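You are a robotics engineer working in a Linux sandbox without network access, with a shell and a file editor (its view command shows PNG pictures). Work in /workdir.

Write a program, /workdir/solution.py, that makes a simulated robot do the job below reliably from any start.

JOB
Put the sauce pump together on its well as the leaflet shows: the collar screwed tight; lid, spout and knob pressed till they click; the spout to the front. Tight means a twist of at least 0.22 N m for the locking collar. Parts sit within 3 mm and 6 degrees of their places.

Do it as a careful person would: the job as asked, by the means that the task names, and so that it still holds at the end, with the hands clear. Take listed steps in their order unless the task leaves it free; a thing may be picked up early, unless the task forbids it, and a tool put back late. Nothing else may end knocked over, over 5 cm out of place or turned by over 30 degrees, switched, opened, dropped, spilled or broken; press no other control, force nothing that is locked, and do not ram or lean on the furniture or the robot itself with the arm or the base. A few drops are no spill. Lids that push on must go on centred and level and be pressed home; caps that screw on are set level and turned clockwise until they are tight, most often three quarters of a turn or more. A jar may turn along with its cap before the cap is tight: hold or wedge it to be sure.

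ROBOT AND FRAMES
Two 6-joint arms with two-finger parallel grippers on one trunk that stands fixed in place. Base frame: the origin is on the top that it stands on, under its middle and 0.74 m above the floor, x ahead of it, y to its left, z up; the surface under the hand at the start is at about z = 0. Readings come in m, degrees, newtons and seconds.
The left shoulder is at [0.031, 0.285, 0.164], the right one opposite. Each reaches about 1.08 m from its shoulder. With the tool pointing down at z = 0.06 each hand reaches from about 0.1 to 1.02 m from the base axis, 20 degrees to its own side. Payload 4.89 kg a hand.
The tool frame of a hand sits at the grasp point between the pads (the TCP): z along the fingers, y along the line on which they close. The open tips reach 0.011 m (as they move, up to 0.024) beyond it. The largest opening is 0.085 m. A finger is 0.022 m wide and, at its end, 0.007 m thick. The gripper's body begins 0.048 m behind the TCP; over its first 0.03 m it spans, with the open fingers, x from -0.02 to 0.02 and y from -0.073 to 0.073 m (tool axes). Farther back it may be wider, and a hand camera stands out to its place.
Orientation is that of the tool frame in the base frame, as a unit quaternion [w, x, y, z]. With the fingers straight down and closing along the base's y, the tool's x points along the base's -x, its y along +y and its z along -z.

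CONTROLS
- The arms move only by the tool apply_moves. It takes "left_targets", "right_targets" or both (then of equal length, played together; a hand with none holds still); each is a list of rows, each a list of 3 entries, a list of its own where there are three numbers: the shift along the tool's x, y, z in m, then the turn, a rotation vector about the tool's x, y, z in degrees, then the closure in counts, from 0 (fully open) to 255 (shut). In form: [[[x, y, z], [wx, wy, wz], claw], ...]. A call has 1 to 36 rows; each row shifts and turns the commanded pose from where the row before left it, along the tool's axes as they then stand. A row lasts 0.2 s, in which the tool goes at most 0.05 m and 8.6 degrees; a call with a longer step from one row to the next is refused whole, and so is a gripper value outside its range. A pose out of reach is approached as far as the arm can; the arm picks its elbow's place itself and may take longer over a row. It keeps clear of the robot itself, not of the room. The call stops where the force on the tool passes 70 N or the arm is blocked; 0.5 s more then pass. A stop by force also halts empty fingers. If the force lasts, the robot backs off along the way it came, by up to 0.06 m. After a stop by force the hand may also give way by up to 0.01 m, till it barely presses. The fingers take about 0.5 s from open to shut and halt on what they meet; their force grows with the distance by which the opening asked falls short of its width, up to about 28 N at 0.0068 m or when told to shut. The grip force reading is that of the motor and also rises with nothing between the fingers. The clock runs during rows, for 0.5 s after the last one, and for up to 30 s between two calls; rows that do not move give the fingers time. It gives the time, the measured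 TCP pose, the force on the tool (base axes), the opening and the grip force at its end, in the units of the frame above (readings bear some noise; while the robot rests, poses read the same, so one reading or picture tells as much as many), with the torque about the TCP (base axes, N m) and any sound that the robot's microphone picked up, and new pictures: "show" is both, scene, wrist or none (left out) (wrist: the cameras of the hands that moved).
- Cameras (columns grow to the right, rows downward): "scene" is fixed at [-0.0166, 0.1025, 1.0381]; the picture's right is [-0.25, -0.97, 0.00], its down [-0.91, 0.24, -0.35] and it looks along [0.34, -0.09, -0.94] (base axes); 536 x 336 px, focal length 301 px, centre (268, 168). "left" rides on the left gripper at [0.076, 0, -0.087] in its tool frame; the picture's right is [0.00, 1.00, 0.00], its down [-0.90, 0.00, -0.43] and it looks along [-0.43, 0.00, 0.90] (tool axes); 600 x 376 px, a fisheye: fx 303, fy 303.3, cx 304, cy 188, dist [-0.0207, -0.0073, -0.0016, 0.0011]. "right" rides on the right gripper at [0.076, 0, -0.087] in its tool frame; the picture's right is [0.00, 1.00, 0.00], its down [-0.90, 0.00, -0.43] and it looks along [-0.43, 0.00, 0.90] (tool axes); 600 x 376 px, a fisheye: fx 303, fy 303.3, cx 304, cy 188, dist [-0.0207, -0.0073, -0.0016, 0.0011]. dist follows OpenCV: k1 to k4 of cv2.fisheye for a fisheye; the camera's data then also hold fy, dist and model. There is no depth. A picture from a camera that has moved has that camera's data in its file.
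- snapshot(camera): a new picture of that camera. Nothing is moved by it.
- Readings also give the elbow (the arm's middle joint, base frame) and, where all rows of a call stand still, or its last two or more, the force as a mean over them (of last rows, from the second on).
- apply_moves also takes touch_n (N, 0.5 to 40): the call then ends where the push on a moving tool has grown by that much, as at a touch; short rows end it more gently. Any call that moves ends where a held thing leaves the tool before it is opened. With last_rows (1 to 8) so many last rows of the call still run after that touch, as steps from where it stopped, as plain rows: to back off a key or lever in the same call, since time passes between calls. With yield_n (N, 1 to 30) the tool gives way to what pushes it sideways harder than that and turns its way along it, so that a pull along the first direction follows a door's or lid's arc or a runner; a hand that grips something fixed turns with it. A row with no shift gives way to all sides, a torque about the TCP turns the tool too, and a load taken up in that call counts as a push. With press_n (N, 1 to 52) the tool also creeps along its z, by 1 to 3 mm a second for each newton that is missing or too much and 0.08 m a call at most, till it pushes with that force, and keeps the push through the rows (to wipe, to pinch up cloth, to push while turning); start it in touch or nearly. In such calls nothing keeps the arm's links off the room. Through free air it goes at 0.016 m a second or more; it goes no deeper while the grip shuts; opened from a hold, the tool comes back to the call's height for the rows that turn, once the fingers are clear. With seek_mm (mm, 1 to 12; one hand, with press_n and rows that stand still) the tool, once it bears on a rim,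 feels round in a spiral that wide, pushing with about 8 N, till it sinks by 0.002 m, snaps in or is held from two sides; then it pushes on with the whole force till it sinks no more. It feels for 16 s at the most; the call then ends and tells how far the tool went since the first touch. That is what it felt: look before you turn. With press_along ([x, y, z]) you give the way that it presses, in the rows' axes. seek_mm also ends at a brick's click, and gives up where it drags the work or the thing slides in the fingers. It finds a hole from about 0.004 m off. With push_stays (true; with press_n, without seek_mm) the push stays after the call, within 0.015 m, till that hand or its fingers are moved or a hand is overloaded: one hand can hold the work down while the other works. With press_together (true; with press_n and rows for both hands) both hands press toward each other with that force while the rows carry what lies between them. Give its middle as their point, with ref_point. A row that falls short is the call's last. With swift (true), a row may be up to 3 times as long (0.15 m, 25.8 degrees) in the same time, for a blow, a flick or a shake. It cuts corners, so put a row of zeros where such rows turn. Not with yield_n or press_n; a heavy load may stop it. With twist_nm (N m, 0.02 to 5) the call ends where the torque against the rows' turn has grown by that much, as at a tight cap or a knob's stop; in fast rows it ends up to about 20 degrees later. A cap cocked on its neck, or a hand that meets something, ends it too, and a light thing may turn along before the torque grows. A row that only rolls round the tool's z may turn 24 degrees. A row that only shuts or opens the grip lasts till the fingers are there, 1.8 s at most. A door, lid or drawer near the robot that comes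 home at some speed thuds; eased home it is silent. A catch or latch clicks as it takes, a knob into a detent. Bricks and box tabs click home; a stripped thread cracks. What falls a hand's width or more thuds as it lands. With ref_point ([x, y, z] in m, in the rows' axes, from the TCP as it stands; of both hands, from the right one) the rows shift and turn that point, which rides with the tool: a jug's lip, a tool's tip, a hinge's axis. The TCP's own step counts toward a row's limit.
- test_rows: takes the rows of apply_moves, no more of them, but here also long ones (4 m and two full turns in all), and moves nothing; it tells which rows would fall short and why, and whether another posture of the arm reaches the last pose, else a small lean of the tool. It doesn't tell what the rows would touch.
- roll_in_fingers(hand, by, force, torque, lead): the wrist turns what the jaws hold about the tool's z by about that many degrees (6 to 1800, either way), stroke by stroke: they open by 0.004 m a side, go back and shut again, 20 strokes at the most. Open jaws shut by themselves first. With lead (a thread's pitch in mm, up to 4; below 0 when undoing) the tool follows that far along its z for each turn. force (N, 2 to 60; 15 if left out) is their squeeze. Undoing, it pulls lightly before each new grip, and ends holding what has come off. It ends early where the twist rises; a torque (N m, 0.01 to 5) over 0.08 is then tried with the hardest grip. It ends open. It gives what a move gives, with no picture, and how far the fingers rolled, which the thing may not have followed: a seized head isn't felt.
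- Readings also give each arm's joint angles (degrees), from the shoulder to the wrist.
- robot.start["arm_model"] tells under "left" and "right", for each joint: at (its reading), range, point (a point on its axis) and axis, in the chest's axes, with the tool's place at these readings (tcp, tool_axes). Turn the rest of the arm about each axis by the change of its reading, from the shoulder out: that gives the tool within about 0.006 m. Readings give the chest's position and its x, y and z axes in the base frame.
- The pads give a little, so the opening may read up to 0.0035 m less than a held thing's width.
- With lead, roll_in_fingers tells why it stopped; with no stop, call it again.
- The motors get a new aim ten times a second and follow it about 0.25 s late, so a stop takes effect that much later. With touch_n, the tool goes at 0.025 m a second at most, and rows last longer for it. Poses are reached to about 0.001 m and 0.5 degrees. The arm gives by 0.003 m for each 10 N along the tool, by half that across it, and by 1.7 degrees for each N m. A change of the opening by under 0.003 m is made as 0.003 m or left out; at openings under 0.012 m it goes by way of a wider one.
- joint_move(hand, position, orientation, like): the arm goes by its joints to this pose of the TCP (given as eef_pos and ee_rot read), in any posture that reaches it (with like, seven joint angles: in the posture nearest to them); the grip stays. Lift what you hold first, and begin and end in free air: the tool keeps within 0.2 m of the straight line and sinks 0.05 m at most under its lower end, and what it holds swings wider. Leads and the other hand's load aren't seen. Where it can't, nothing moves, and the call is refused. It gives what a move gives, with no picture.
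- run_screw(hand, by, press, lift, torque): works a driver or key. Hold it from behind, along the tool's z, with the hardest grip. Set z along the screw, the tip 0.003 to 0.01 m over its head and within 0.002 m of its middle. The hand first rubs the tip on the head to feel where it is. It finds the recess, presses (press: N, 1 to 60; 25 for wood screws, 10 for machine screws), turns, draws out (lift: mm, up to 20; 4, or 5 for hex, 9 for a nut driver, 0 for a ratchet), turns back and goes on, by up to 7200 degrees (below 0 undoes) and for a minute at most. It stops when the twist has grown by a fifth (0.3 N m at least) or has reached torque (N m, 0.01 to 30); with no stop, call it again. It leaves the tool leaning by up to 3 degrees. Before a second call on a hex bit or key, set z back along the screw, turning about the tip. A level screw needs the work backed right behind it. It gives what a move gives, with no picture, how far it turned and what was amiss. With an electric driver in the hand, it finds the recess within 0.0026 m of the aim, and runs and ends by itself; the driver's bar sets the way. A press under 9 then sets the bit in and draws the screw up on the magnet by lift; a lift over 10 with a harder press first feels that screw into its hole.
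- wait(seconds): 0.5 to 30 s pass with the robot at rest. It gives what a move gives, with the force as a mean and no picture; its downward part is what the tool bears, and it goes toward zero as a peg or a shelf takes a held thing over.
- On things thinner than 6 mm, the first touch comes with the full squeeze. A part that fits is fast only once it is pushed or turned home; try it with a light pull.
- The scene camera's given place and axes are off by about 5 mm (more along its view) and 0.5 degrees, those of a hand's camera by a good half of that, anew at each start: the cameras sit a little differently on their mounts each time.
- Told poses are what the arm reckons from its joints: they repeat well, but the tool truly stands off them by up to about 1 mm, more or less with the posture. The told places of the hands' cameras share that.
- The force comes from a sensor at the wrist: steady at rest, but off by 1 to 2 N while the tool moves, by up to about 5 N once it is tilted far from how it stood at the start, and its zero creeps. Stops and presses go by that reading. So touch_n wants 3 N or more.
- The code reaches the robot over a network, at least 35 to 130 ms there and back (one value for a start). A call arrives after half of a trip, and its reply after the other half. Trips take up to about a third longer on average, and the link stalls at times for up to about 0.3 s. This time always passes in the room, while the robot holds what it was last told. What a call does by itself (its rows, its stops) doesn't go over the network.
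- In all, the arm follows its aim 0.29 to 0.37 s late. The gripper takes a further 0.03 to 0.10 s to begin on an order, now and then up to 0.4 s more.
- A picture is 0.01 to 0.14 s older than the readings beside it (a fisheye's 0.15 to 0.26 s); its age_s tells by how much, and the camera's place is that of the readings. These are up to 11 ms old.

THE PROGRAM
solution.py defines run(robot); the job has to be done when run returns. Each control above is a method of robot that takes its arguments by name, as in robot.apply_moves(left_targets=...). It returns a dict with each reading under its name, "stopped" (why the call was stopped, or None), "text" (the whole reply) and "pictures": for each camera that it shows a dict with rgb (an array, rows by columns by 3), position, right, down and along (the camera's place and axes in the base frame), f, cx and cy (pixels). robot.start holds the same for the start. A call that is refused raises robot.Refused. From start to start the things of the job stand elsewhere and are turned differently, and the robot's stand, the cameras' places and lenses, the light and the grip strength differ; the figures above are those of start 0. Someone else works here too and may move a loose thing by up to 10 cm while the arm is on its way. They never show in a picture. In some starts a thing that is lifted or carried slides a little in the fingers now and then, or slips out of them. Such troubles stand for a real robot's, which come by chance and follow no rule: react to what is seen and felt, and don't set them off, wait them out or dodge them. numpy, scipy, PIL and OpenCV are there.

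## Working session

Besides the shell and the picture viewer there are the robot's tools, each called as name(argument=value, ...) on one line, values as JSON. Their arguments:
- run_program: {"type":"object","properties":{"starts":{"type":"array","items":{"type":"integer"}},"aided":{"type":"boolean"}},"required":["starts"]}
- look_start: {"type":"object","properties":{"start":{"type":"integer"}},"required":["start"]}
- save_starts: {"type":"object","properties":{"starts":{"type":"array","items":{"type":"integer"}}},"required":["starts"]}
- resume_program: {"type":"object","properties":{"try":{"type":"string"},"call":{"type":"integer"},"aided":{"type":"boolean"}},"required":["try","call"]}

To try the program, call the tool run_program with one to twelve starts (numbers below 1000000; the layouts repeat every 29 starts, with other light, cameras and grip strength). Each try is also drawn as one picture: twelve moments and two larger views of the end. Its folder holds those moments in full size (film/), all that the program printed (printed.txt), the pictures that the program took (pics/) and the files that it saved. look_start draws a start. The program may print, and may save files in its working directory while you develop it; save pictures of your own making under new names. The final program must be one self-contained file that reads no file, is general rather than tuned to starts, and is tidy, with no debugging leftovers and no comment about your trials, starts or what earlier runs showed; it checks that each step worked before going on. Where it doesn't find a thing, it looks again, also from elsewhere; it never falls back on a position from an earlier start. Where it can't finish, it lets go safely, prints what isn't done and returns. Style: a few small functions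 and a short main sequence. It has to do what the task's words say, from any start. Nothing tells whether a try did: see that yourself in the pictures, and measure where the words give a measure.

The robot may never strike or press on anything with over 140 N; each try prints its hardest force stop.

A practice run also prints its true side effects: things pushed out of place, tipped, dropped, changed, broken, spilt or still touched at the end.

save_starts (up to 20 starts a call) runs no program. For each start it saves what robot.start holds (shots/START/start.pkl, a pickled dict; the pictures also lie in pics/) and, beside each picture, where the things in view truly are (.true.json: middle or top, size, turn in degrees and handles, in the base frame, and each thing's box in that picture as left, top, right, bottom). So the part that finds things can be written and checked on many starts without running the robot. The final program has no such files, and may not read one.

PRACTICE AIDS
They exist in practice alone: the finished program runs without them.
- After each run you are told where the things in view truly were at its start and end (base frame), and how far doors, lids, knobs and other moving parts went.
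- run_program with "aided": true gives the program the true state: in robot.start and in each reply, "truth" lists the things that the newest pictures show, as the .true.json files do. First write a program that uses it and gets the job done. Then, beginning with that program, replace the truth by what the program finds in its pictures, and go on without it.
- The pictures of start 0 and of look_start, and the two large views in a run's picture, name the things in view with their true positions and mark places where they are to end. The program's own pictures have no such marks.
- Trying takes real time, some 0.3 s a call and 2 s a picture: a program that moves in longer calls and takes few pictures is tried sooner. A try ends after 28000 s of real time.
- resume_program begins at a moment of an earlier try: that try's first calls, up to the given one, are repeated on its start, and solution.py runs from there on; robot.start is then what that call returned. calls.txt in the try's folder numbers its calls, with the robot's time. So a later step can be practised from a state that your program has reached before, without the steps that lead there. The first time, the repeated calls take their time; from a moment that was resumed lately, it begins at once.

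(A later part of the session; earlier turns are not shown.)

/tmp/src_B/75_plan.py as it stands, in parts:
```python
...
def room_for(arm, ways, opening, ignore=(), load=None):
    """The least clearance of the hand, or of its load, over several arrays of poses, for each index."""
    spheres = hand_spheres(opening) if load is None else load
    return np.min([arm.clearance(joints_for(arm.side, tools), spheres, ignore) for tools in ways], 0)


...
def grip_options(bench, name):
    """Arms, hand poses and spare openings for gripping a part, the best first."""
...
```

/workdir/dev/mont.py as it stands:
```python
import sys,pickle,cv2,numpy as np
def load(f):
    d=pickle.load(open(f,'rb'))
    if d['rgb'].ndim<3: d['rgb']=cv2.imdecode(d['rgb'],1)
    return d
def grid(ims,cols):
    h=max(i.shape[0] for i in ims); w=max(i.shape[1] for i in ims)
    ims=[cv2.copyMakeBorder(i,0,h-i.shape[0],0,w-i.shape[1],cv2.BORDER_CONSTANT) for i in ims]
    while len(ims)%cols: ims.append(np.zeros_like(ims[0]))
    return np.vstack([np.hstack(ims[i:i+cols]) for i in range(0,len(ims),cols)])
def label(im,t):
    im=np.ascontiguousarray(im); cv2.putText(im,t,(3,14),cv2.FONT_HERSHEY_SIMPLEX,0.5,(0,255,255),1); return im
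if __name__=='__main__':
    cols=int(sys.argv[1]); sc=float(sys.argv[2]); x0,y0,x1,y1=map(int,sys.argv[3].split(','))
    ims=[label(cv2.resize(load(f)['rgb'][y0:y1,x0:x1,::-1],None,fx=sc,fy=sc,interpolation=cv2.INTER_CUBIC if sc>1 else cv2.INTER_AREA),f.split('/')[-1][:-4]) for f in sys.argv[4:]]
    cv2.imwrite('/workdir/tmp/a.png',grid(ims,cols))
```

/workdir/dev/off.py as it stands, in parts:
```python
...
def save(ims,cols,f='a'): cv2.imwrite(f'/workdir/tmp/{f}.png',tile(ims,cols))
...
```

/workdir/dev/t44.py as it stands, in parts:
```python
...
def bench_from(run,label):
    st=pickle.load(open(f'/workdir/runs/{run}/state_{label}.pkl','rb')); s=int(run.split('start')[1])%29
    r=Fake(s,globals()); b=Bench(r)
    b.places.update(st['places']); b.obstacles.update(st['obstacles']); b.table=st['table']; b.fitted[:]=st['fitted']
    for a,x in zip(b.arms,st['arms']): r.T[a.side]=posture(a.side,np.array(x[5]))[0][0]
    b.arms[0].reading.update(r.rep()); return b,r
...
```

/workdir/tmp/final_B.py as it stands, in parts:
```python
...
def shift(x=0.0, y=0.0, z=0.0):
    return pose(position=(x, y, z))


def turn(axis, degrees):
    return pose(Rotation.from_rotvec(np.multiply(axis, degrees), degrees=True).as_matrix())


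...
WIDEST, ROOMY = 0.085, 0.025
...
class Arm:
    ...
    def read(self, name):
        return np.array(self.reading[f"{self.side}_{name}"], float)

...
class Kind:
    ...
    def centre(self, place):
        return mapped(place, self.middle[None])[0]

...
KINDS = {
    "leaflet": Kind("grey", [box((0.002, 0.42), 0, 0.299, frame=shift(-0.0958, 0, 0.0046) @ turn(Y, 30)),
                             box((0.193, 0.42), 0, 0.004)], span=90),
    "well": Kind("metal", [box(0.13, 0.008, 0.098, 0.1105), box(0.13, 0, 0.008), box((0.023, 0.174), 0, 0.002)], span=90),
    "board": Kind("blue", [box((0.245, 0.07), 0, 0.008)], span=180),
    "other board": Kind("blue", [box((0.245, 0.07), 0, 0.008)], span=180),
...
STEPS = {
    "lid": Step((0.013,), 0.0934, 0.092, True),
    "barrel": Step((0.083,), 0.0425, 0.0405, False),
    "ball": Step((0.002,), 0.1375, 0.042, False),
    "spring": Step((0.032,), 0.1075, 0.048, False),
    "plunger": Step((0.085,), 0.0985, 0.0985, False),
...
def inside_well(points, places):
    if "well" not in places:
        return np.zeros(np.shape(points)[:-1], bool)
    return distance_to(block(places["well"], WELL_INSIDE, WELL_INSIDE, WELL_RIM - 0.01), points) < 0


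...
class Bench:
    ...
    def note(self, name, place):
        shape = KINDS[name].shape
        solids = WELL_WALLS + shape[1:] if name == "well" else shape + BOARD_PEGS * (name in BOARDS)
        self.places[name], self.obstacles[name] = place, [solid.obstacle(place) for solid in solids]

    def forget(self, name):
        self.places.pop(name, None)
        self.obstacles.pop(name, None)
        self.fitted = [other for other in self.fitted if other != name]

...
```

```bash
cd /workdir; ls dev src; sed -n 140,166p solution.py; grep -n "def way_down" -A8 src/*.py; nproc; free -g | head -2
```

```text
dev:
__pycache__
all15.sh
blind.py
build.py
collect1.py
collect2.py
collect3.py
collect4.py
dims.py
e1.py
e10.py
e11.py
e2.py
e3.py
e4.py
e5.py
e6.py
e7.py
e8.py
e9.py
exp_lib.py
fake.py
lib0.py
lint.py
mont.py
off.py
rec.py
res.py
sum.py
t1.py
t10.py
t11.py
t12.py
t13.py
t14.py
t15.py
t16.py
t17.py
t18.py
t19.py
t2.py
t20.py
t21.py
t22.py
t23.py
t24.py
t25.py
t26.py
t27.py
t28.py
t29.py
t3.py
t30.py
t31.py
t32.py
t33.py
t4.py
t40.py
t41.py
t42.py
t43.py
t44.py
t45.py
t46.py
t47.py
t48.py
t49.py
t5.py
t50.py
t51.py
t52.py
t53.py
t54.py
t55.py
t56.py
t57.py
t58.py
t59.py
t6.py
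t60.py
t61.py
t62.py
t63.py
t64.py
t65.py
t66.py
t67.py
t7.py
t70.py
t71.py
t72.py
t73.py
t74.py
t75.py
t76.py
t8.py
t9.py
tr.py

src:
10_math.py
20_arm.py
30_rig.py
40_view.py
50_shape.py
60_parts.py
65_find.py
70_look.py
75_plan.py
80_handle.py
85_job.py

LINK_SPHERES = (4, 6, 11, 5, 10, 5, 4, 5)
LINK_RADII = np.repeat((0.072, 0.066, 0.086, 0.07, 0.056, 0.05, 0.05, 0.046), LINK_SPHERES)
INNER_SPHERES, OUTER_SPHERES = sum(LINK_SPHERES[:3]), sum(LINK_SPHERES[:6])


def tip_reach(opening):
    """How far the finger tips stand out beyond the TCP."""
    return np.sqrt(0.0575 ** 2 - (opening / 2 - 0.0057) ** 2) - 0.033


def hand_spheres(opening):
    """Spheres (x, y, z, radius in the tool frame) that wrap the fingers, their links, the palm and, last, what is bolted on."""
    half, tip = opening / 2, tip_reach(opening)
    crank = np.radians(33) - np.arcsin((half - 0.0057) / 0.0575)
    knuckle = (0.0306 + 0.032 * np.cos(crank), 0.032 * np.sin(crank) - 0.083)
    chains = [((half + 0.0035, tip - 0.0035), (half + 0.0035, tip - 0.0035), 1, 0.0035, (-0.008, 0, 0.008)),
              ((half + 0.0068, tip - 0.012), (half + 0.0068, tip - 0.034), 4, 0.0068, (-0.0055, 0.0055)),
              ((half + 0.009, tip - 0.043), (0.018, -0.06), 3, 0.008, (-0.01, 0.01)),
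              ((half + 0.026, tip - 0.0485), knuckle, 8, 0.006, (-0.0095, 0.0095)),
              ((0.007, -0.066), (0.028, -0.082), 2, 0.018, (0,))]
    gripper = [(x, side * y, z, radius) for first, last, count, radius, offsets in chains
               for y, z in np.linspace(first, last, count) for x in offsets for side in (1, -1)]
    return np.array(gripper + [(0, 0, -0.1, 0.03), (0.083, 0, -0.1, 0.025), (0.052, 0, -0.116, 0.016), (-0.043, 0, -0.099, 0.02)])


def block(frame, half_x, half_y, half_z, corner=0.0):
src/75_plan.py:85:def way_down(arm, name, tool, spare, least, margin):
src/75_plan.py-86-    """How high above tool, least or more, the wide open hand has room and a way straight down with that margin; 0 if nowhere."""
src/75_plan.py-87-    heights = np.arange(5, 170, 5) / 1000
src/75_plan.py-88-    above = np.array([shift(z=height) @ tool for height in heights])
src/75_plan.py-89-    narrow, wide = (room_for(arm, [above], opening, (name,)) for opening in (KINDS[name].width + spare, WIDEST))
src/75_plan.py-90-    good = (np.minimum.accumulate(narrow) > margin - 0.0015) & (wide > 0.002) & (heights >= least)
src/75_plan.py-91-    return heights[good.argmax()] * good.any()
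src/75_plan.py-92-
src/75_plan.py-93-
2
               total        used        free      shared  buff/cache   available
Mem:               3           0           3           0           0           3
```

```bash
cd /workdir && cat dev/build.py | head -40; grep -l "plan_grip" dev/*.py | tail -5; f=$(grep -l "plan_grip" dev/*.py | tail -1); cat $f | head -60; cat dev/off.py | head -80
```

```text
import sys,glob
# build.py [extra files...] : joins the numbered sources (and extras) into solution.py
files=sorted(glob.glob('/workdir/src/[0-9]*.py'))+sys.argv[1:]
open('/workdir/solution.py','w').write(''.join(open(f).read() for f in files))
dev/rec.py
dev/t26.py
dev/t51.py
dev/t65.py
dev/t72.py
exec(open('/workdir/dev/t44.py').read().split("if __name__")[0])
run=sys.argv[1]
for spec in sys.argv[2:]:
    name,_,rest=spec.partition(':'); rest=int(rest or 0)
    b,r=bench_from(run,'survey'); out=[]; k=KINDS[name]
    lim=0.055-k.width/2-0.001 if name!='barrel' else 0.033
    if rest: lim=0.028
    for fx,fy in ((0,0),(.15,.1),(.3,0),(.3,.3),(.6,0),(.6,.3),(.6,.6),(1,0),(1,.5),(1,1)):
        p=b.places['well']@shift(fx*lim,fy*lim,STEP_UP)@turn(Z,25)
        p=p@shift(*-(k.centre(k.rests[rest])*(1,1,0)))@k.rests[rest]; b.note(name,p); t=time.time()
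        plan=None
        for rs in k.rests[:2]:
            plan=plan or plan_grip(b,name,free_places(b,name)@rs,0.11)
        out.append(f"({fx*lim*1000:.0f},{fy*lim*1000:.0f}):{'-' if plan is None else str(round(180-tilt_of(plan[1])))+'/'+str(int(plan[2]*1000))}")
    print(spec,' '.join(out),flush=True)
# offline helpers: exec the sources, load recorded views
import sys,glob,pickle,time,json
sys.path.insert(0,'/workdir/dev')
from mont import load,label
from mont import grid as tile
for _f in sorted(glob.glob('/workdir/src/[0-9]*.py')): exec(compile(open(_f).read(),_f,'exec'))
np.set_printoptions(precision=4, suppress=True, linewidth=170)
def load_views(files,use_mount=False):
    reading,ob={}, {}
    L,R=(Arm(None,s,reading,ob) for s in SIDES); L.other,R.other=R,L
    A={'left':L,'right':R}; out=[]
    for f in files:
        d=load(f); reading.update(d['state'])
        if use_mount: A[d['hand']].mount=d['mount']; A[d['hand']].offset=d.get('offset',np.eye(4))
        v=View(A[d['hand']],d); v.name=f.split('/')[-1][:-4]; v.state=d['state']; v.d=d; v.tool=A[d['hand']].tool; out.append(v)
    return out
def draw(view,items,centre=None,half=60,sc=4,screens=()):
    im=view.picture['rgb'][:,:,::-1]
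    if centre is None: x0,y0,sc=0,0,sc; crop=im
    else:
        c=view.project(np.array(centre)[None])[0]; x0,y0=int(c[0]-half),int(c[1]-half)
        crop=cv2.getRectSubPix(np.ascontiguousarray(im),(2*half,2*half),(x0+half-.5,y0+half-.5))
    out=cv2.resize(crop,None,fx=sc,fy=sc,interpolation=cv2.INTER_CUBIC)
    for shape,T in items:
        for p in Edges(shape,T,view,screens).spots:
            q=(p-(x0,y0)+.5)*sc-.5
            if sc>1.5: cv2.circle(out,(int(q[0]*16),int(q[1]*16)),14,(0,255,0),-1,cv2.LINE_AA,4)
            elif 0<=q[1]<out.shape[0]-1 and 0<=q[0]<out.shape[1]-1: out[int(q[1]+.5),int(q[0]+.5)]=(0,255,0)
    return label(out,view.name)
def save(ims,cols,f='a'): cv2.imwrite(f'/workdir/tmp/{f}.png',tile(ims,cols))
def start_truth(s):
    T={}
    for k in (s%29,s%29+29):
        for f in glob.glob(f'/workdir/shots/{k}/pics/*.true.json'):
            for o in json.load(open(f))['things']: T[o['name'].split()[-1]]=o
    return T
def run_truth(d):
    """name -> truth of the first picture that lists it"""
    T=dict(start_truth(int(d.split('start')[1]))); T.pop('board',0); B=[]
    for f in sorted(glob.glob(d+'/v*.pkl'))[::-1]:
        for o in load(f).get('truth') or []:
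            n=o['name'].split()[-1]
            if n=='board': n='rack' if o['size'][2]>0.0225 or o['centre'][2]>0.0115 else 'board'
            T[n]=o
    T['spout']=T.pop('head'); return T
SURVEYS=sorted(glob.glob('/workdir/runs/02[12]_*')+glob.glob('/workdir/runs/007*'),key=lambda d:int(d.split('start')[1]))
SHAPES={n:k.shape for n,k in KINDS.items()}
def true_middle(T,name):
    if name in BOARDS: return None
    return np.array(T[name]['centre']) if name in T else None
```

```bash
cd /workdir && python3 - <<'E'
p='src/75_plan.py'
s=open(p).read()
old='''    """How high above tool, least or more, the wide open hand has room and a way straight down with that margin; 0 if nowhere."""
    heights = np.arange(5, 170, 5) / 1000
    above = np.array([shift(z=height) @ tool for height in heights])
    narrow, wide = (room_for(arm, [above], opening, (name,)) for opening in (KINDS[name].width + spare, WIDEST))
    good = (np.minimum.accumulate(narrow) > margin - 0.0015) & (wide > 0.002) & (heights >= least)
'''
new='''    """How high above tool, least or more, the wide open hand has room to narrow its fingers and a way straight down
    with that margin; 0 if nowhere."""
    heights = np.arange(5, 170, 5) / 1000
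    above = np.array([shift(z=height) @ tool for height in heights])
    narrow, *wider = (room_for(arm, [above], opening, (name,)) for opening in np.linspace(KINDS[name].width + spare, WIDEST, 6))
    good = (np.minimum.accumulate(narrow) > margin - 0.0015) & (np.min(wider, 0) > 0.002) & (heights >= least)
'''
assert old in s
open(p,'w').write(s.replace(old,new))
E
cat > dev/t80.py <<'E'
exec(open('/workdir/dev/t44.py').read().split("if __name__")[0])
new_way=way_down
def old_way(arm, name, tool, spare, least, margin):
    heights = np.arange(5, 170, 5) / 1000
    above = np.array([shift(z=height) @ tool for height in heights])
    narrow, wide = (room_for(arm, [above], opening, (name,)) for opening in (KINDS[name].width + spare, WIDEST))
    good = (np.minimum.accumulate(narrow) > margin - 0.0015) & (wide > 0.002) & (heights >= least)
    return heights[good.argmax()] * good.any()
def compare(b,name,least,n=12):
    out=[]
    for arm,tool,spare in itertools.islice(grip_options(b,name),n):
        out.append((round(old_way(arm,name,tool,spare,least,0)*1000),round(new_way(arm,name,tool,spare,least,0)*1000)))
    return out
t0=time.time()
for run in sys.argv[1:]:
    b,r=bench_from(run,'survey'); diffs=[]; total=0
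    for name in STEPS:
        if name not in b.places: continue
        o=compare(b,name,0.11 if inside_well(KINDS[name].centre(b.places[name]),b.places) else 0.055); total+=len(o)
        if any(x!=y for x,y in o): diffs.append((name,[p for p in o if p[0]!=p[1]],'first',o[0]))
    print(run,total,diffs,round(time.time()-t0),flush=True)
E
sed -n 1,25p dev/t44.py; ls -d runs/04[0-8]* runs/03[5-9]* | tr '\n' ' '
```

```text
exec(open('/workdir/dev/off.py').read())
from fake import Fake
def bench_from(run,label):
    st=pickle.load(open(f'/workdir/runs/{run}/state_{label}.pkl','rb')); s=int(run.split('start')[1])%29
    r=Fake(s,globals()); b=Bench(r)
    b.places.update(st['places']); b.obstacles.update(st['obstacles']); b.table=st['table']; b.fitted[:]=st['fitted']
    for a,x in zip(b.arms,st['arms']): r.T[a.side]=posture(a.side,np.array(x[5]))[0][0]
    b.arms[0].reading.update(r.rep()); return b,r
if __name__=='__main__':
    b,r=bench_from(sys.argv[1],sys.argv[2])
    for a in b.arms:
        print(a.side,a.joints)
        J=np.array([[s,0,60,60,90,0] for s in range(-130,61,5)],float)
        c,rad=a.spheres(J); known=[p for n,ps in b.obstacles.items() for p in ps]
        print(dict(zip(J[:,0].astype(int).tolist(),(1000*gap_to(known,c[:,4:INNER_SPHERES],rad[4:INNER_SPHERES])).round().astype(int).tolist())))
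    a=b.arms[1]
    import cProfile,pstats
    goal=a.joints.copy(); goal[0]=float(sys.argv[3])
    cProfile.run('t=time.time(); print(a.route(a.joints,goal,a.other.joints,tries=30) is None, time.time()-t)','/tmp/prof'); pstats.Stats('/tmp/prof').sort_stats('cumtime').print_stats(12)
runs/035_start10 runs/035_start14 runs/035_start15 runs/035_start16 runs/035_start17 runs/035_start18 runs/035_start2 runs/035_start20 runs/035_start4 runs/036_start2 runs/037_start61 runs/037_start63 runs/037_start72 runs/037_start74 runs/037_start77 runs/037_start79 runs/037_start80 runs/037_start81 runs/038_start74 runs/039_start74 runs/040_start103 runs/040_start60 runs/040_start82 runs/040_start83 runs/040_start84 runs/040_start85 runs/040_start86 runs/040_start87 runs/041_start20 runs/042_start117 runs/042_start118 runs/042_start120 runs/042_start122 runs/042_start123 runs/042_start124 runs/042_start125 runs/042_start126 runs/043_start20 runs/044_start127 runs/044_start128 runs/044_start129 runs/044_start130 runs/044_start131 runs/044_start133 runs/044_start134 runs/044_start141 runs/045_start20 runs/046_start20 runs/047_start141 runs/048_start141 
```

```bash
cd /workdir && L=$(for d in runs/037_* runs/040_* runs/042_* runs/044_*; do [ -f $d/state_survey.pkl ] && basename $d; done); n=$(echo "$L" | wc -l); echo $n; A=$(echo "$L" | awk 'NR%2'); B=$(echo "$L" | awk '!(NR%2)'); (OMP_NUM_THREADS=1 timeout 80 python3 dev/t80.py $A > tmp/c1.txt 2>&1 &) ; OMP_NUM_THREADS=1 timeout 80 python3 dev/t80.py $B > tmp/c2.txt 2>&1; sleep 1; cat tmp/c1.txt tmp/c2.txt | cut -c1-330
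```

```text
32
037_start61 108 [] 6
037_start72 108 [('knob', [(55, 85), (55, 85), (55, 85), (55, 85)], 'first', (55, 55))] 12
037_start77 108 [] 18
037_start80 108 [] 24
040_start103 108 [] 29
040_start82 108 [] 35
040_start84 104 [] 43
040_start86 108 [] 48
042_start117 104 [] 55
042_start120 104 [] 62
042_start123 103 [] 69
042_start125 108 [] 75
037_start63 108 [('knob', [(125, 130), (125, 130)], 'first', (55, 55))] 8
037_start74 108 [] 13
037_start79 108 [] 20
037_start81 108 [] 26
040_start60 97 [] 33
040_start83 96 [('spout', [(55, 0), (55, 0), (55, 0), (55, 0), (55, 0), (55, 0)], 'first', (55, 0))] 43
040_start85 108 [] 49
040_start87 108 [] 55
042_start118 96 [] 63
042_start122 108 [('ball', [(55, 80), (55, 80), (55, 85), (55, 85)], 'first', (55, 80))] 70
042_start124 108 [] 76
```

```bash
cd /workdir && python3 - <<'E'
p='src/75_plan.py'
s=open(p).read()
old='''    narrow, *wider = (room_for(arm, [above], opening, (name,)) for opening in np.linspace(KINDS[name].width + spare, WIDEST, 6))
    good = (np.minimum.accumulate(narrow) > margin - 0.0015) & (np.min(wider, 0) > 0.002) & (heights >= least)
'''
new='''    narrow, *between, wide = (room_for(arm, [above], opening, (name,)) for opening in np.linspace(KINDS[name].width + spare, WIDEST, 6))
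    good = (np.min([np.minimum.accumulate(narrow), *between], 0) > margin - 0.0015) & (wide > 0.002) & (heights >= least)
'''
assert old in s
open(p,'w').write(s.replace(old,new))
E
cat > dev/t81.py <<'E'
import sys
sys.argv=sys.argv[:1]
exec(open('/workdir/dev/t80.py').read())
b,r=bench_from('041_start20','survey')
b.note('lid',b.places['well']@shift(z=0.092)); b.forget('spout'); b.forget('barrel'); b.forget('ball')
k=KINDS['spring']; p=turn(Z,1.7)@k.rests[1]; p=shift(*(np.array([0.332,0.1653,0.0113])-k.centre(p)))@p; b.note('spring',p)
for arm,tool,spare in itertools.islice(grip_options(b,'spring'),8):
    h=old_way(arm,'spring',tool,spare,0.055,0)
    print(arm.side,tool[:3,3],tool[:3,2].round(2),h,new_way(arm,'spring',tool,spare,0.055,0),[round(1000*room_for(arm,[np.array([shift(z=h)@tool])],o,('spring',))[0],1) for o in np.linspace(0.03,WIDEST,6)])
E
(OMP_NUM_THREADS=1 timeout 60 python3 dev/t81.py > tmp/c1.txt 2>&1 &); OMP_NUM_THREADS=1 timeout 60 python3 dev/t80.py 040_start83 042_start122 037_start72 037_start63; cat tmp/c1.txt
```

```text
040_start83 96 [] 10
042_start122 108 [] 17
037_start72 108 [] 23
037_start63 108 [] 31
Traceback (most recent call last):
  File "/workdir/dev/t81.py", line 4, in <module>
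    b,r=bench_from('041_start20','survey')
        ~~~~~~~~~~^^^^^^^^^^^^^^^^^^^^^^^^
  File "<string>", line 4, in bench_from
FileNotFoundError: [Errno 2] No such file or directory: '/workdir/runs/041_start20/state_survey.pkl'
```

```bash
cd /workdir && ls runs/*_start20/state_*.pkl | head; r=$(ls runs/*_start20/state_survey.pkl | tail -1 | cut -d/ -f2); sed -i "s/041_start20/$r/" dev/t81.py; timeout 40 python3 dev/t81.py; python3 dev/build.py; diff tmp/final_B.py solution.py; python3 -m py_compile solution.py; awk '{ if (length>m) m=length } END {print m}' tmp/final_B.py solution.py
```

```text
runs/035_start20/state_survey.pkl
right [0.3476 0.153  0.0312] [ 0.21  0.47 -0.86] 0.065 0.085 [np.float64(0.1), np.float64(-4.2), np.float64(-7.5), np.float64(-4.4), np.float64(-3.8), np.float64(2.2)]
left [0.3476 0.153  0.0312] [ 0.21  0.47 -0.86] 0.065 0.085 [np.float64(0.1), np.float64(-4.2), np.float64(-7.5), np.float64(-4.4), np.float64(-3.8), np.float64(2.2)]
right [0.3439 0.1528 0.0308] [-0.15  0.46 -0.88] 0.065 0.085 [np.float64(0.0), np.float64(-4.2), np.float64(-7.1), np.float64(-3.5), np.float64(-3.2), np.float64(3.0)]
left [0.3439 0.1528 0.0308] [-0.15  0.46 -0.88] 0.065 0.085 [np.float64(0.0), np.float64(-4.2), np.float64(-7.1), np.float64(-3.5), np.float64(-3.2), np.float64(3.0)]
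left [0.3439 0.1527 0.0308] [ 0.16  0.46 -0.87] 0.065 0.08 [np.float64(-0.0), np.float64(-4.1), np.float64(-6.6), np.float64(-3.4), np.float64(-2.4), np.float64(3.7)]
right [0.3439 0.1527 0.0308] [ 0.16  0.46 -0.87] 0.065 0.08 [np.float64(-0.0), np.float64(-4.1), np.float64(-6.6), np.float64(-3.4), np.float64(-2.4), np.float64(3.7)]
right [0.3449 0.1532 0.0312] [-0.12  0.61 -0.78] 0.06 0.075 [np.float64(-0.2), np.float64(-3.5), np.float64(-6.4), np.float64(-4.7), np.float64(-0.3), np.float64(6.3)]
left [0.3449 0.1532 0.0312] [-0.12  0.61 -0.78] 0.06 0.075 [np.float64(-0.2), np.float64(-3.5), np.float64(-6.4), np.float64(-4.7), np.float64(-0.3), np.float64(6.3)]
1236c1236,1237
<     """How high above tool, least or more, the wide open hand has room and a way straight down with that margin; 0 if nowhere."""
---
>     """How high above tool, least or more, the wide open hand has room to narrow its fingers and a way straight down
>     with that margin; 0 if nowhere."""
1239,1240c1240,1241
<     narrow, wide = (room_for(arm, [above], opening, (name,)) for opening in (KINDS[name].width + spare, WIDEST))
<     good = (np.minimum.accumulate(narrow) > margin - 0.0015) & (wide > 0.002) & (heights >= least)
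---
>     narrow, *between, wide = (room_for(arm, [above], opening, (name,)) for opening in np.linspace(KINDS[name].width + spare, WIDEST, 6))
>     good = (np.min([np.minimum.accumulate(narrow), *between], 0) > margin - 0.0015) & (wide > 0.002) & (heights >= least)
141
```

```bash
cd /workdir && cp solution.py tmp/final_C.py && md5sum solution.py
```

```text
ddf42d46305e4e0d764dab64f8e19769  solution.py
```

run_program(starts=[1064,1040,1041,1042,1043,1044,1045,1046])

```text
start 1064: the program ran to its end; ended at 735 s after 250 calls; force stops 0; side effects: none; picture: runs/058_start1064/film.png
truly, at the start (base frame, m): pump barrel middle [0.171, 0.26, 0.048], turned 49.0 degrees; valve ball middle [0.172, 0.542, 0.008], turned 169.0 degrees; pump spring middle [0.391, 0.359, 0.025], turned -13.0 degrees; pump plunger middle [0.25, 0.608, 0.061], turned -77.0 degrees; portion ring middle [0.173, 0.194, 0.008], turned 147.0 degrees; well lid middle [0.474, 0.014, 0.017], turned 130.0 degrees; locking collar middle [0.404, -0.129, 0.013], turned 150.0 degrees; spout head middle [0.32, 0.208, 0.015], turned 16.0 degrees; pump knob middle [0.157, -0.121, 0.013], turned -27.0 degrees; drying board middle [0.253, -0.01, 0.011], turned -90.0 degrees; drying board middle [0.27, 0.52, 0.012], turned -77.0 degrees
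truly, at the end (base frame, m): pump barrel middle [0.308, 0.25, 0.088], turned 32.0 degrees; pump spring middle [0.391, 0.359, 0.025], turned -13.0 degrees; pump plunger middle [0.25, 0.608, 0.061], turned -77.0 degrees; portion ring middle [0.173, 0.194, 0.008], turned 147.0 degrees; well lid middle [0.308, 0.25, 0.109], turned -180.0 degrees; locking collar middle [0.404, -0.129, 0.013], turned 150.0 degrees; spout head middle [0.301, 0.201, 0.01], turned 61.0 degrees; pump knob middle [0.157, -0.121, 0.013], turned -27.0 degrees; drying board middle [0.253, -0.01, 0.011], turned -90.0 degrees; leaflet middle [0.589, 0.375, 0.133], turned -96.0 degrees; drying board middle [0.27, 0.52, 0.012], turned -77.0 degrees
Trying again: the hand met something on its way to the spring.
Trying again: the spring is not in the left hand.
Trying again: neither hand can take the spring.
Trying again: the spring is not in the left hand.
Trying again: the spring is not in the left hand.
Trying again: the hand met something on its way to the spring.
Not done: neither hand can take the spring. Still to fit: spring, plunger, collar, ring, spout, knob.

start 1040: the program ran to its end; ended at 1168 s after 477 calls; force stops 0; side effects: none; picture: runs/058_start1040/film.png
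truly, at the start (base frame, m): pump barrel middle [0.342, 0.242, 0.048], turned 162.0 degrees; valve ball middle [0.357, 0.048, 0.008], turned -51.0 degrees; pump spring middle [0.381, 0.42, 0.011], turned -10.0 degrees; pump plunger middle [0.336, 0.524, 0.061], turned -100.0 degrees; portion ring middle [0.319, 0.149, 0.016], turned -46.0 degrees; well lid middle [0.425, -0.145, 0.017], turned -121.0 degrees; locking collar middle [0.213, 0.064, 0.013], turned 111.0 degrees; spout head middle [0.108, 0.053, 0.01], turned 64.0 degrees; pump knob middle [0.05, -0.185, 0.013], turned 117.0 degrees; drying board middle [0.32, 0.436, 0.012], turned -100.0 degrees; leaflet middle [0.555, 0.227, 0.133], turned -91.0 degrees; drying board middle [0.253, -0.11, 0.011], turned -90.0 degrees
truly, at the end (base frame, m): pump plunger middle [0.307, 0.149, 0.151], turned 24.0 degrees; portion ring middle [0.307, 0.15, 0.147], turned -55.0 degrees; well lid middle [0.308, 0.15, 0.109], turned -90.0 degrees; locking collar middle [0.308, 0.15, 0.127], turned 97.0 degrees; spout head middle [0.265, 0.149, 0.209], turned -90.0 degrees; pump knob middle [0.307, 0.15, 0.235], turned 131.0 degrees; leaflet middle [0.555, 0.227, 0.133], turned -91.0 degrees; drying board middle [0.32, 0.436, 0.012], turned -100.0 degrees; drying board middle [0.253, -0.11, 0.011], turned -90.0 degrees
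Trying again: the ring is not in the right hand.
Trying again: the ring is not in the left hand.
Trying again: neither hand can take the ring.
The pump is put together.

start 1041: the program ran to its end; ended at 1021 s after 414 calls; force stops 0; side effects: none; picture: runs/058_start1041/film.png
truly, at the start (base frame, m): pump barrel middle [0.186, 0.229, 0.048], turned 24.0 degrees; valve ball middle [0.169, 0.167, 0.008], turned -87.0 degrees; pump spring middle [0.471, 0.321, 0.012], turned -36.0 degrees; pump plunger middle [0.37, 0.42, 0.061], turned -70.0 degrees; portion ring middle [0.336, -0.278, 0.008], turned -155.0 degrees; well lid middle [0.392, 0.008, 0.017], turned -170.0 degrees; locking collar middle [0.359, -0.143, 0.013], turned -180.0 degrees; spout head middle [0.174, -0.229, 0.01], turned 60.0 degrees; pump knob middle [0.227, 0.053, 0.013], turned 52.0 degrees; leaflet middle [0.6, 0.177, 0.133], turned -87.0 degrees; drying board middle [0.4, 0.336, 0.012], turned -70.0 degrees
truly, at the end (base frame, m): pump plunger middle [0.307, 0.15, 0.151], turned -122.0 degrees; portion ring middle [0.308, 0.15, 0.147], turned -111.0 degrees; well lid middle [0.308, 0.15, 0.109], turned -180.0 degrees; locking collar middle [0.308, 0.15, 0.127], turned -160.0 degrees; spout head middle [0.264, 0.149, 0.209], turned -89.0 degrees; pump knob middle [0.307, 0.15, 0.235], turned 38.0 degrees; leaflet middle [0.6, 0.177, 0.133], turned -87.0 degrees; drying board middle [0.399, 0.336, 0.012], turned -71.0 degrees; drying board middle [0.253, -0.11, 0.011], turned -90.0 degrees
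The pump is put together.

start 1042: the program ran to its end; ended at 930 s after 405 calls; force stops 0; side effects: none; picture: runs/058_start1042/film.png
truly, at the start (base frame, m): pump barrel middle [0.188, 0.352, 0.048], turned -49.0 degrees; valve ball middle [0.194, 0.218, 0.008], turned 69.0 degrees; pump spring middle [0.154, 0.197, 0.025], turned 80.0 degrees; pump plunger middle [0.297, 0.528, 0.061], turned -88.0 degrees; portion ring middle [0.405, 0.236, 0.008], turned 10.0 degrees; well lid middle [0.409, -0.167, 0.017], turned -125.0 degrees; locking collar middle [0.268, 0.019, 0.019], turned -105.0 degrees; spout head middle [0.122, -0.145, 0.01], turned -112.0 degrees; pump knob middle [0.156, -0.269, 0.013], turned 110.0 degrees; drying board middle [0.301, 0.438, 0.012], turned -88.0 degrees; leaflet middle [0.578, 0.216, 0.133], turned -79.0 degrees; drying board middle [0.253, -0.11, 0.011], turned -90.0 degrees
truly, at the end (base frame, m): pump plunger middle [0.308, 0.15, 0.151], turned 9.0 degrees; portion ring middle [0.308, 0.15, 0.147], turned -3.0 degrees; well lid middle [0.308, 0.15, 0.109], turned -90.0 degrees; locking collar middle [0.308, 0.15, 0.127], turned -115.0 degrees; spout head middle [0.266, 0.15, 0.209], turned -90.0 degrees; pump knob middle [0.308, 0.15, 0.235], turned 126.0 degrees; leaflet middle [0.578, 0.216, 0.133], turned -79.0 degrees; drying board middle [0.253, -0.11, 0.011], turned -90.0 degrees
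The pump is put together.

start 1043: the program ran to its end; ended at 1130 s after 456 calls; force stops 0; side effects: none; picture: runs/058_start1043/film.png
truly, at the start (base frame, m): pump barrel middle [0.1, -0.034, 0.048], turned 67.0 degrees; valve ball middle [0.294, 0.344, 0.008], turned -41.0 degrees; pump spring middle [0.249, 0.362, 0.025], turned -150.0 degrees; pump plunger middle [0.326, 0.269, 0.061], turned -103.0 degrees; portion ring middle [0.128, -0.114, 0.008], turned -96.0 degrees; well lid middle [0.386, -0.239, 0.017], turned -83.0 degrees; locking collar middle [0.528, -0.34, 0.013], turned 143.0 degrees; spout head middle [0.322, -0.505, 0.01], turned -172.0 degrees; pump knob middle [0.184, -0.062, 0.013], turned -160.0 degrees; leaflet middle [0.602, -0.049, 0.133], turned -95.0 degrees; drying board middle [0.306, 0.181, 0.012], turned -103.0 degrees; drying board middle [0.253, -0.31, 0.011], turned -90.0 degrees
truly, at the end (base frame, m): pump plunger middle [0.308, -0.05, 0.151], turned 91.0 degrees; portion ring middle [0.308, -0.05, 0.147], turned -81.0 degrees; well lid middle [0.308, -0.05, 0.109], turned -90.0 degrees; locking collar middle [0.308, -0.05, 0.127], turned 174.0 degrees; spout head middle [0.266, -0.05, 0.21], turned -91.0 degrees; pump knob middle [0.308, -0.05, 0.235], turned -104.0 degrees; leaflet middle [0.602, -0.049, 0.133], turned -95.0 degrees; drying board middle [0.306, 0.181, 0.012], turned -103.0 degrees; drying board middle [0.253, -0.31, 0.011], turned -90.0 degrees
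Trying again: there is no way to bring the knob to its place.
The pump is put together.

start 1044: the program ran to its end; ended at 1045 s after 441 calls; force stops 0; side effects: none; picture: runs/058_start1044/film.png
truly, at the start (base frame, m): pump barrel middle [0.37, 0.299, 0.048], turned 31.0 degrees; valve ball middle [0.269, -0.114, 0.008], turned 93.0 degrees; pump spring middle [0.366, 0.1, 0.025], turned -179.0 degrees; portion ring middle [0.133, -0.072, 0.008], turned -16.0 degrees; well lid middle [0.394, -0.158, 0.017], turned 53.0 degrees; locking collar middle [0.164, 0.016, 0.013], turned -168.0 degrees; spout head middle [0.329, -0.295, 0.01], turned 76.0 degrees; pump knob middle [0.371, -0.424, 0.013], turned 164.0 degrees; leaflet middle [0.604, -0.02, 0.133], turned -88.0 degrees
truly, at the end (base frame, m): pump plunger middle [0.308, 0.0, 0.151], turned 29.0 degrees; portion ring middle [0.308, 0.0, 0.147], turned 19.0 degrees; well lid middle [0.308, 0.0, 0.109], turned 90.0 degrees; locking collar middle [0.308, 0.0, 0.127], turned -164.0 degrees; spout head middle [0.265, 0.001, 0.209], turned -91.0 degrees; pump knob middle [0.308, 0.0, 0.235], turned -137.0 degrees; leaflet middle [0.604, -0.02, 0.133], turned -88.0 degrees; drying board middle [0.184, 0.236, 0.012], turned -58.0 degrees; drying board middle [0.253, -0.26, 0.011], turned -90.0 degrees
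Trying again: the ring is not in the right hand.
The pump is put together.

start 1045: the program ran to its end; ended at 990 s after 420 calls; force stops 0; side effects: none; picture: runs/058_start1045/film.png
truly, at the start (base frame, m): pump barrel middle [0.328, 0.409, 0.048], turned -9.0 degrees; valve ball middle [0.177, 0.08, 0.008], turned 0.0 degrees; pump spring middle [0.284, 0.433, 0.011], turned -84.0 degrees; pump plunger middle [0.221, 0.486, 0.061], turned -88.0 degrees; portion ring middle [0.378, -0.244, 0.008], turned 135.0 degrees; well lid middle [0.429, -0.124, 0.017], turned -81.0 degrees; locking collar middle [0.134, 0.179, 0.013], turned -29.0 degrees; spout head middle [0.066, -0.214, 0.01], turned -82.0 degrees; pump knob middle [0.139, -0.173, 0.013], turned -131.0 degrees; leaflet middle [0.56, 0.219, 0.133], turned -94.0 degrees; drying board middle [0.253, -0.11, 0.011], turned -90.0 degrees
truly, at the end (base frame, m): pump plunger middle [0.308, 0.15, 0.151], turned -110.0 degrees; portion ring middle [0.308, 0.15, 0.147], turned -178.0 degrees; well lid middle [0.308, 0.15, 0.109], turned -90.0 degrees; locking collar middle [0.308, 0.15, 0.127], turned -54.0 degrees; spout head middle [0.265, 0.15, 0.21], turned -90.0 degrees; pump knob middle [0.308, 0.15, 0.235], turned -118.0 degrees; leaflet middle [0.56, 0.219, 0.133], turned -94.0 degrees; drying board middle [0.223, 0.396, 0.012], turned -88.0 degrees; drying board middle [0.253, -0.11, 0.011], turned -90.0 degrees
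Trying again: the ring has moved.
The pump is put together.

start 1046: the program ran to its end; ended at 1093 s after 458 calls; force stops 0; side effects: none; picture: runs/058_start1046/film.png
truly, at the start (base frame, m): pump barrel middle [0.346, 0.234, 0.048], turned -63.0 degrees; valve ball middle [0.335, 0.039, 0.016], turned 29.0 degrees; pump spring middle [0.145, 0.043, 0.025], turned -172.0 degrees; pump plunger middle [0.251, 0.311, 0.061], turned -119.0 degrees; portion ring middle [0.401, -0.083, 0.008], turned 84.0 degrees; well lid middle [0.404, -0.212, 0.017], turned -93.0 degrees; locking collar middle [0.423, -0.358, 0.013], turned -21.0 degrees; spout head middle [0.078, -0.203, 0.01], turned -106.0 degrees; pump knob middle [0.259, -0.111, 0.013], turned -177.0 degrees; leaflet middle [0.6, 0.065, 0.133], turned -89.0 degrees; drying board middle [0.253, -0.26, 0.011], turned -90.0 degrees
truly, at the end (base frame, m): pump plunger middle [0.308, 0.0, 0.151], turned 147.0 degrees; portion ring middle [0.308, 0.0, 0.147], turned 100.0 degrees; well lid middle [0.308, 0.0, 0.109], turned -90.0 degrees; locking collar middle [0.308, 0.0, 0.127], turned 32.0 degrees; spout head middle [0.265, 0.0, 0.21], turned -90.0 degrees; pump knob middle [0.308, 0.0, 0.235], turned 168.0 degrees; leaflet middle [0.6, 0.065, 0.133], turned -89.0 degrees; drying board middle [0.253, -0.26, 0.011], turned -90.0 degrees; drying board middle [0.207, 0.232, 0.012], turned -119.0 degrees
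Trying again: neither hand can take the ball.
Trying again: neither hand can take the ball.
The pump is put together.
```

run_program(starts=[1047,1048,1049])

```text
start 1047: the program ran to its end; ended at 949 s after 407 calls; force stops 0; side effects: none; picture: runs/059_start1047/film.png
truly, at the start (base frame, m): pump barrel middle [0.143, 0.597, 0.048], turned 98.0 degrees; valve ball middle [0.259, 0.665, 0.008], turned -178.0 degrees; pump spring middle [0.337, 0.368, 0.025], turned -159.0 degrees; pump plunger middle [0.231, 0.502, 0.061], turned -110.0 degrees; portion ring middle [0.176, -0.032, 0.008], turned -15.0 degrees; well lid middle [0.397, 0.048, 0.017], turned -90.0 degrees; locking collar middle [0.381, -0.084, 0.013], turned -146.0 degrees; spout head middle [0.105, -0.155, 0.01], turned 104.0 degrees; pump knob middle [0.416, 0.15, 0.013], turned -171.0 degrees; drying board middle [0.253, -0.01, 0.011], turned -90.0 degrees; leaflet middle [0.605, 0.29, 0.133], turned -90.0 degrees
truly, at the end (base frame, m): pump plunger middle [0.308, 0.25, 0.151], turned -127.0 degrees; portion ring middle [0.308, 0.25, 0.147], turned -14.0 degrees; well lid middle [0.308, 0.25, 0.109], turned -90.0 degrees; locking collar middle [0.308, 0.25, 0.127], turned -125.0 degrees; spout head middle [0.265, 0.249, 0.209], turned -89.0 degrees; pump knob middle [0.308, 0.25, 0.235], turned 175.0 degrees; leaflet middle [0.608, 0.288, 0.133], turned -89.0 degrees; drying board middle [0.2, 0.417, 0.012], turned -110.0 degrees; drying board middle [0.253, -0.01, 0.011], turned -90.0 degrees
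The pump is put together.

start 1048: the program ran to its end; ended at 988 s after 433 calls; force stops 0; side effects: none; picture: runs/059_start1048/film.png
truly, at the start (base frame, m): pump barrel middle [0.345, 0.282, 0.048], turned 33.0 degrees; valve ball middle [0.318, -0.043, 0.016], turned 9.0 degrees; pump spring middle [0.107, -0.027, 0.025], turned -179.0 degrees; pump plunger middle [0.245, 0.299, 0.061], turned -84.0 degrees; portion ring middle [0.341, -0.384, 0.008], turned 102.0 degrees; well lid middle [0.439, -0.271, 0.017], turned -91.0 degrees; locking collar middle [0.422, 0.0, 0.013], turned -65.0 degrees; spout head middle [0.142, -0.167, 0.01], turned 54.0 degrees; pump knob middle [0.354, -0.464, 0.013], turned -158.0 degrees; leaflet middle [0.621, -0.097, 0.133], turned -91.0 degrees; drying board middle [0.253, -0.31, 0.011], turned -90.0 degrees
truly, at the end (base frame, m): pump plunger middle [0.308, -0.05, 0.151], turned -166.0 degrees; portion ring middle [0.308, -0.05, 0.147], turned 117.0 degrees; well lid middle [0.308, -0.05, 0.109], turned -90.0 degrees; locking collar middle [0.308, -0.05, 0.127], turned -84.0 degrees; spout head middle [0.265, -0.051, 0.209], turned -89.0 degrees; pump knob middle [0.307, -0.051, 0.235], turned 157.0 degrees; leaflet middle [0.621, -0.097, 0.133], turned -91.0 degrees; drying board middle [0.253, -0.31, 0.011], turned -90.0 degrees; drying board middle [0.254, 0.209, 0.012], turned -84.0 degrees
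Trying again: the lid has moved.
The pump is put together.

start 1049: the program ran to its end; ended at 1074 s after 444 calls; force stops 0; side effects: none; picture: runs/059_start1049/film.png
truly, at the start (base frame, m): pump barrel middle [0.364, 0.011, 0.048], turned -156.0 degrees; valve ball middle [0.386, 0.102, 0.008], turned -84.0 degrees; pump spring middle [0.143, 0.268, 0.025], turned -164.0 degrees; pump plunger middle [0.318, 0.413, 0.061], turned -115.0 degrees; portion ring middle [0.292, -0.091, 0.008], turned 74.0 degrees; well lid middle [0.356, -0.29, 0.017], turned 160.0 degrees; locking collar middle [0.335, 0.164, 0.013], turned -3.0 degrees; spout head middle [0.083, -0.205, 0.01], turned 138.0 degrees; pump knob middle [0.091, 0.015, 0.013], turned 21.0 degrees; leaflet middle [0.542, 0.072, 0.133], turned -96.0 degrees; drying board middle [0.281, 0.331, 0.012], turned -115.0 degrees
truly, at the end (base frame, m): pump plunger middle [0.258, 0.051, 0.151], turned -101.0 degrees; portion ring middle [0.258, 0.051, 0.147], turned 84.0 degrees; well lid middle [0.258, 0.05, 0.109], turned 179.0 degrees; locking collar middle [0.258, 0.05, 0.127], turned -14.0 degrees; spout head middle [0.215, 0.051, 0.209], turned -90.0 degrees; pump knob middle [0.257, 0.051, 0.235], turned 7.0 degrees; leaflet middle [0.542, 0.072, 0.133], turned -96.0 degrees; drying board middle [0.203, -0.21, 0.011], turned -90.0 degrees; drying board middle [0.281, 0.331, 0.012], turned -115.0 degrees
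Trying again: the lid is not in the right hand.
Trying again: the left arm did not get through: stopped in row 10 (left hand): the held thing left the tool; the commanded pose is now the measured one.
The pump is put together.
```

```bash
cd /workdir && md5sum solution.py tmp/final_C.py && python3 - <<'E'
import glob,os
import numpy as np
from PIL import Image, ImageDraw
items=[]
for run,lo,hi in (('058_start1040',0,200),('058_start1044',310,400)):
    fs=[f for f in sorted(glob.glob(f'runs/{run}/pics/*.png')) if lo<=int(os.path.basename(f)[:3])<=hi and 'scene' not in f]
    if run.endswith('1040'): fs=[f for f in fs if int(os.path.basename(f)[:3])>=40][:21]
    else: fs=fs[:14]
    items+=[(run[-4:],f) for f in fs]
W,H,cols=228,143,7
im=Image.new('RGB',(W*cols,H*((len(items)+cols-1)//cols)))
for i,(r,f) in enumerate(items):
    t=Image.open(f).convert('RGB').resize((W,H)); ImageDraw.Draw(t).text((3,3),r+' '+os.path.basename(f),fill=(255,0,0)); im.paste(t,((i%cols)*W,(i//cols)*H))
im.save('tmp/sheet_ring.png')
E
```

```text
ddf42d46305e4e0d764dab64f8e19769  solution.py
ddf42d46305e4e0d764dab64f8e19769  tmp/final_C.py
```

View /workdir/tmp/sheet_ring.png

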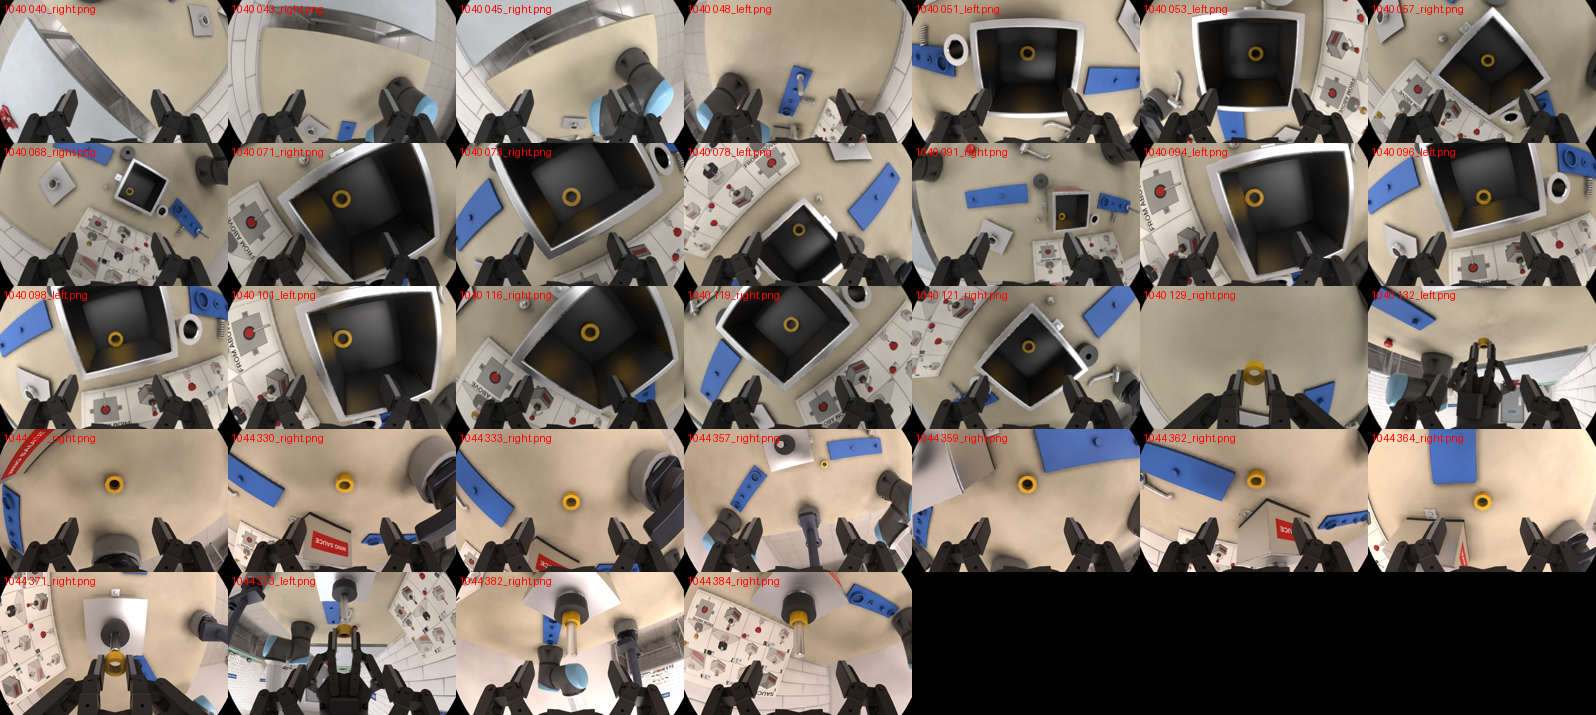

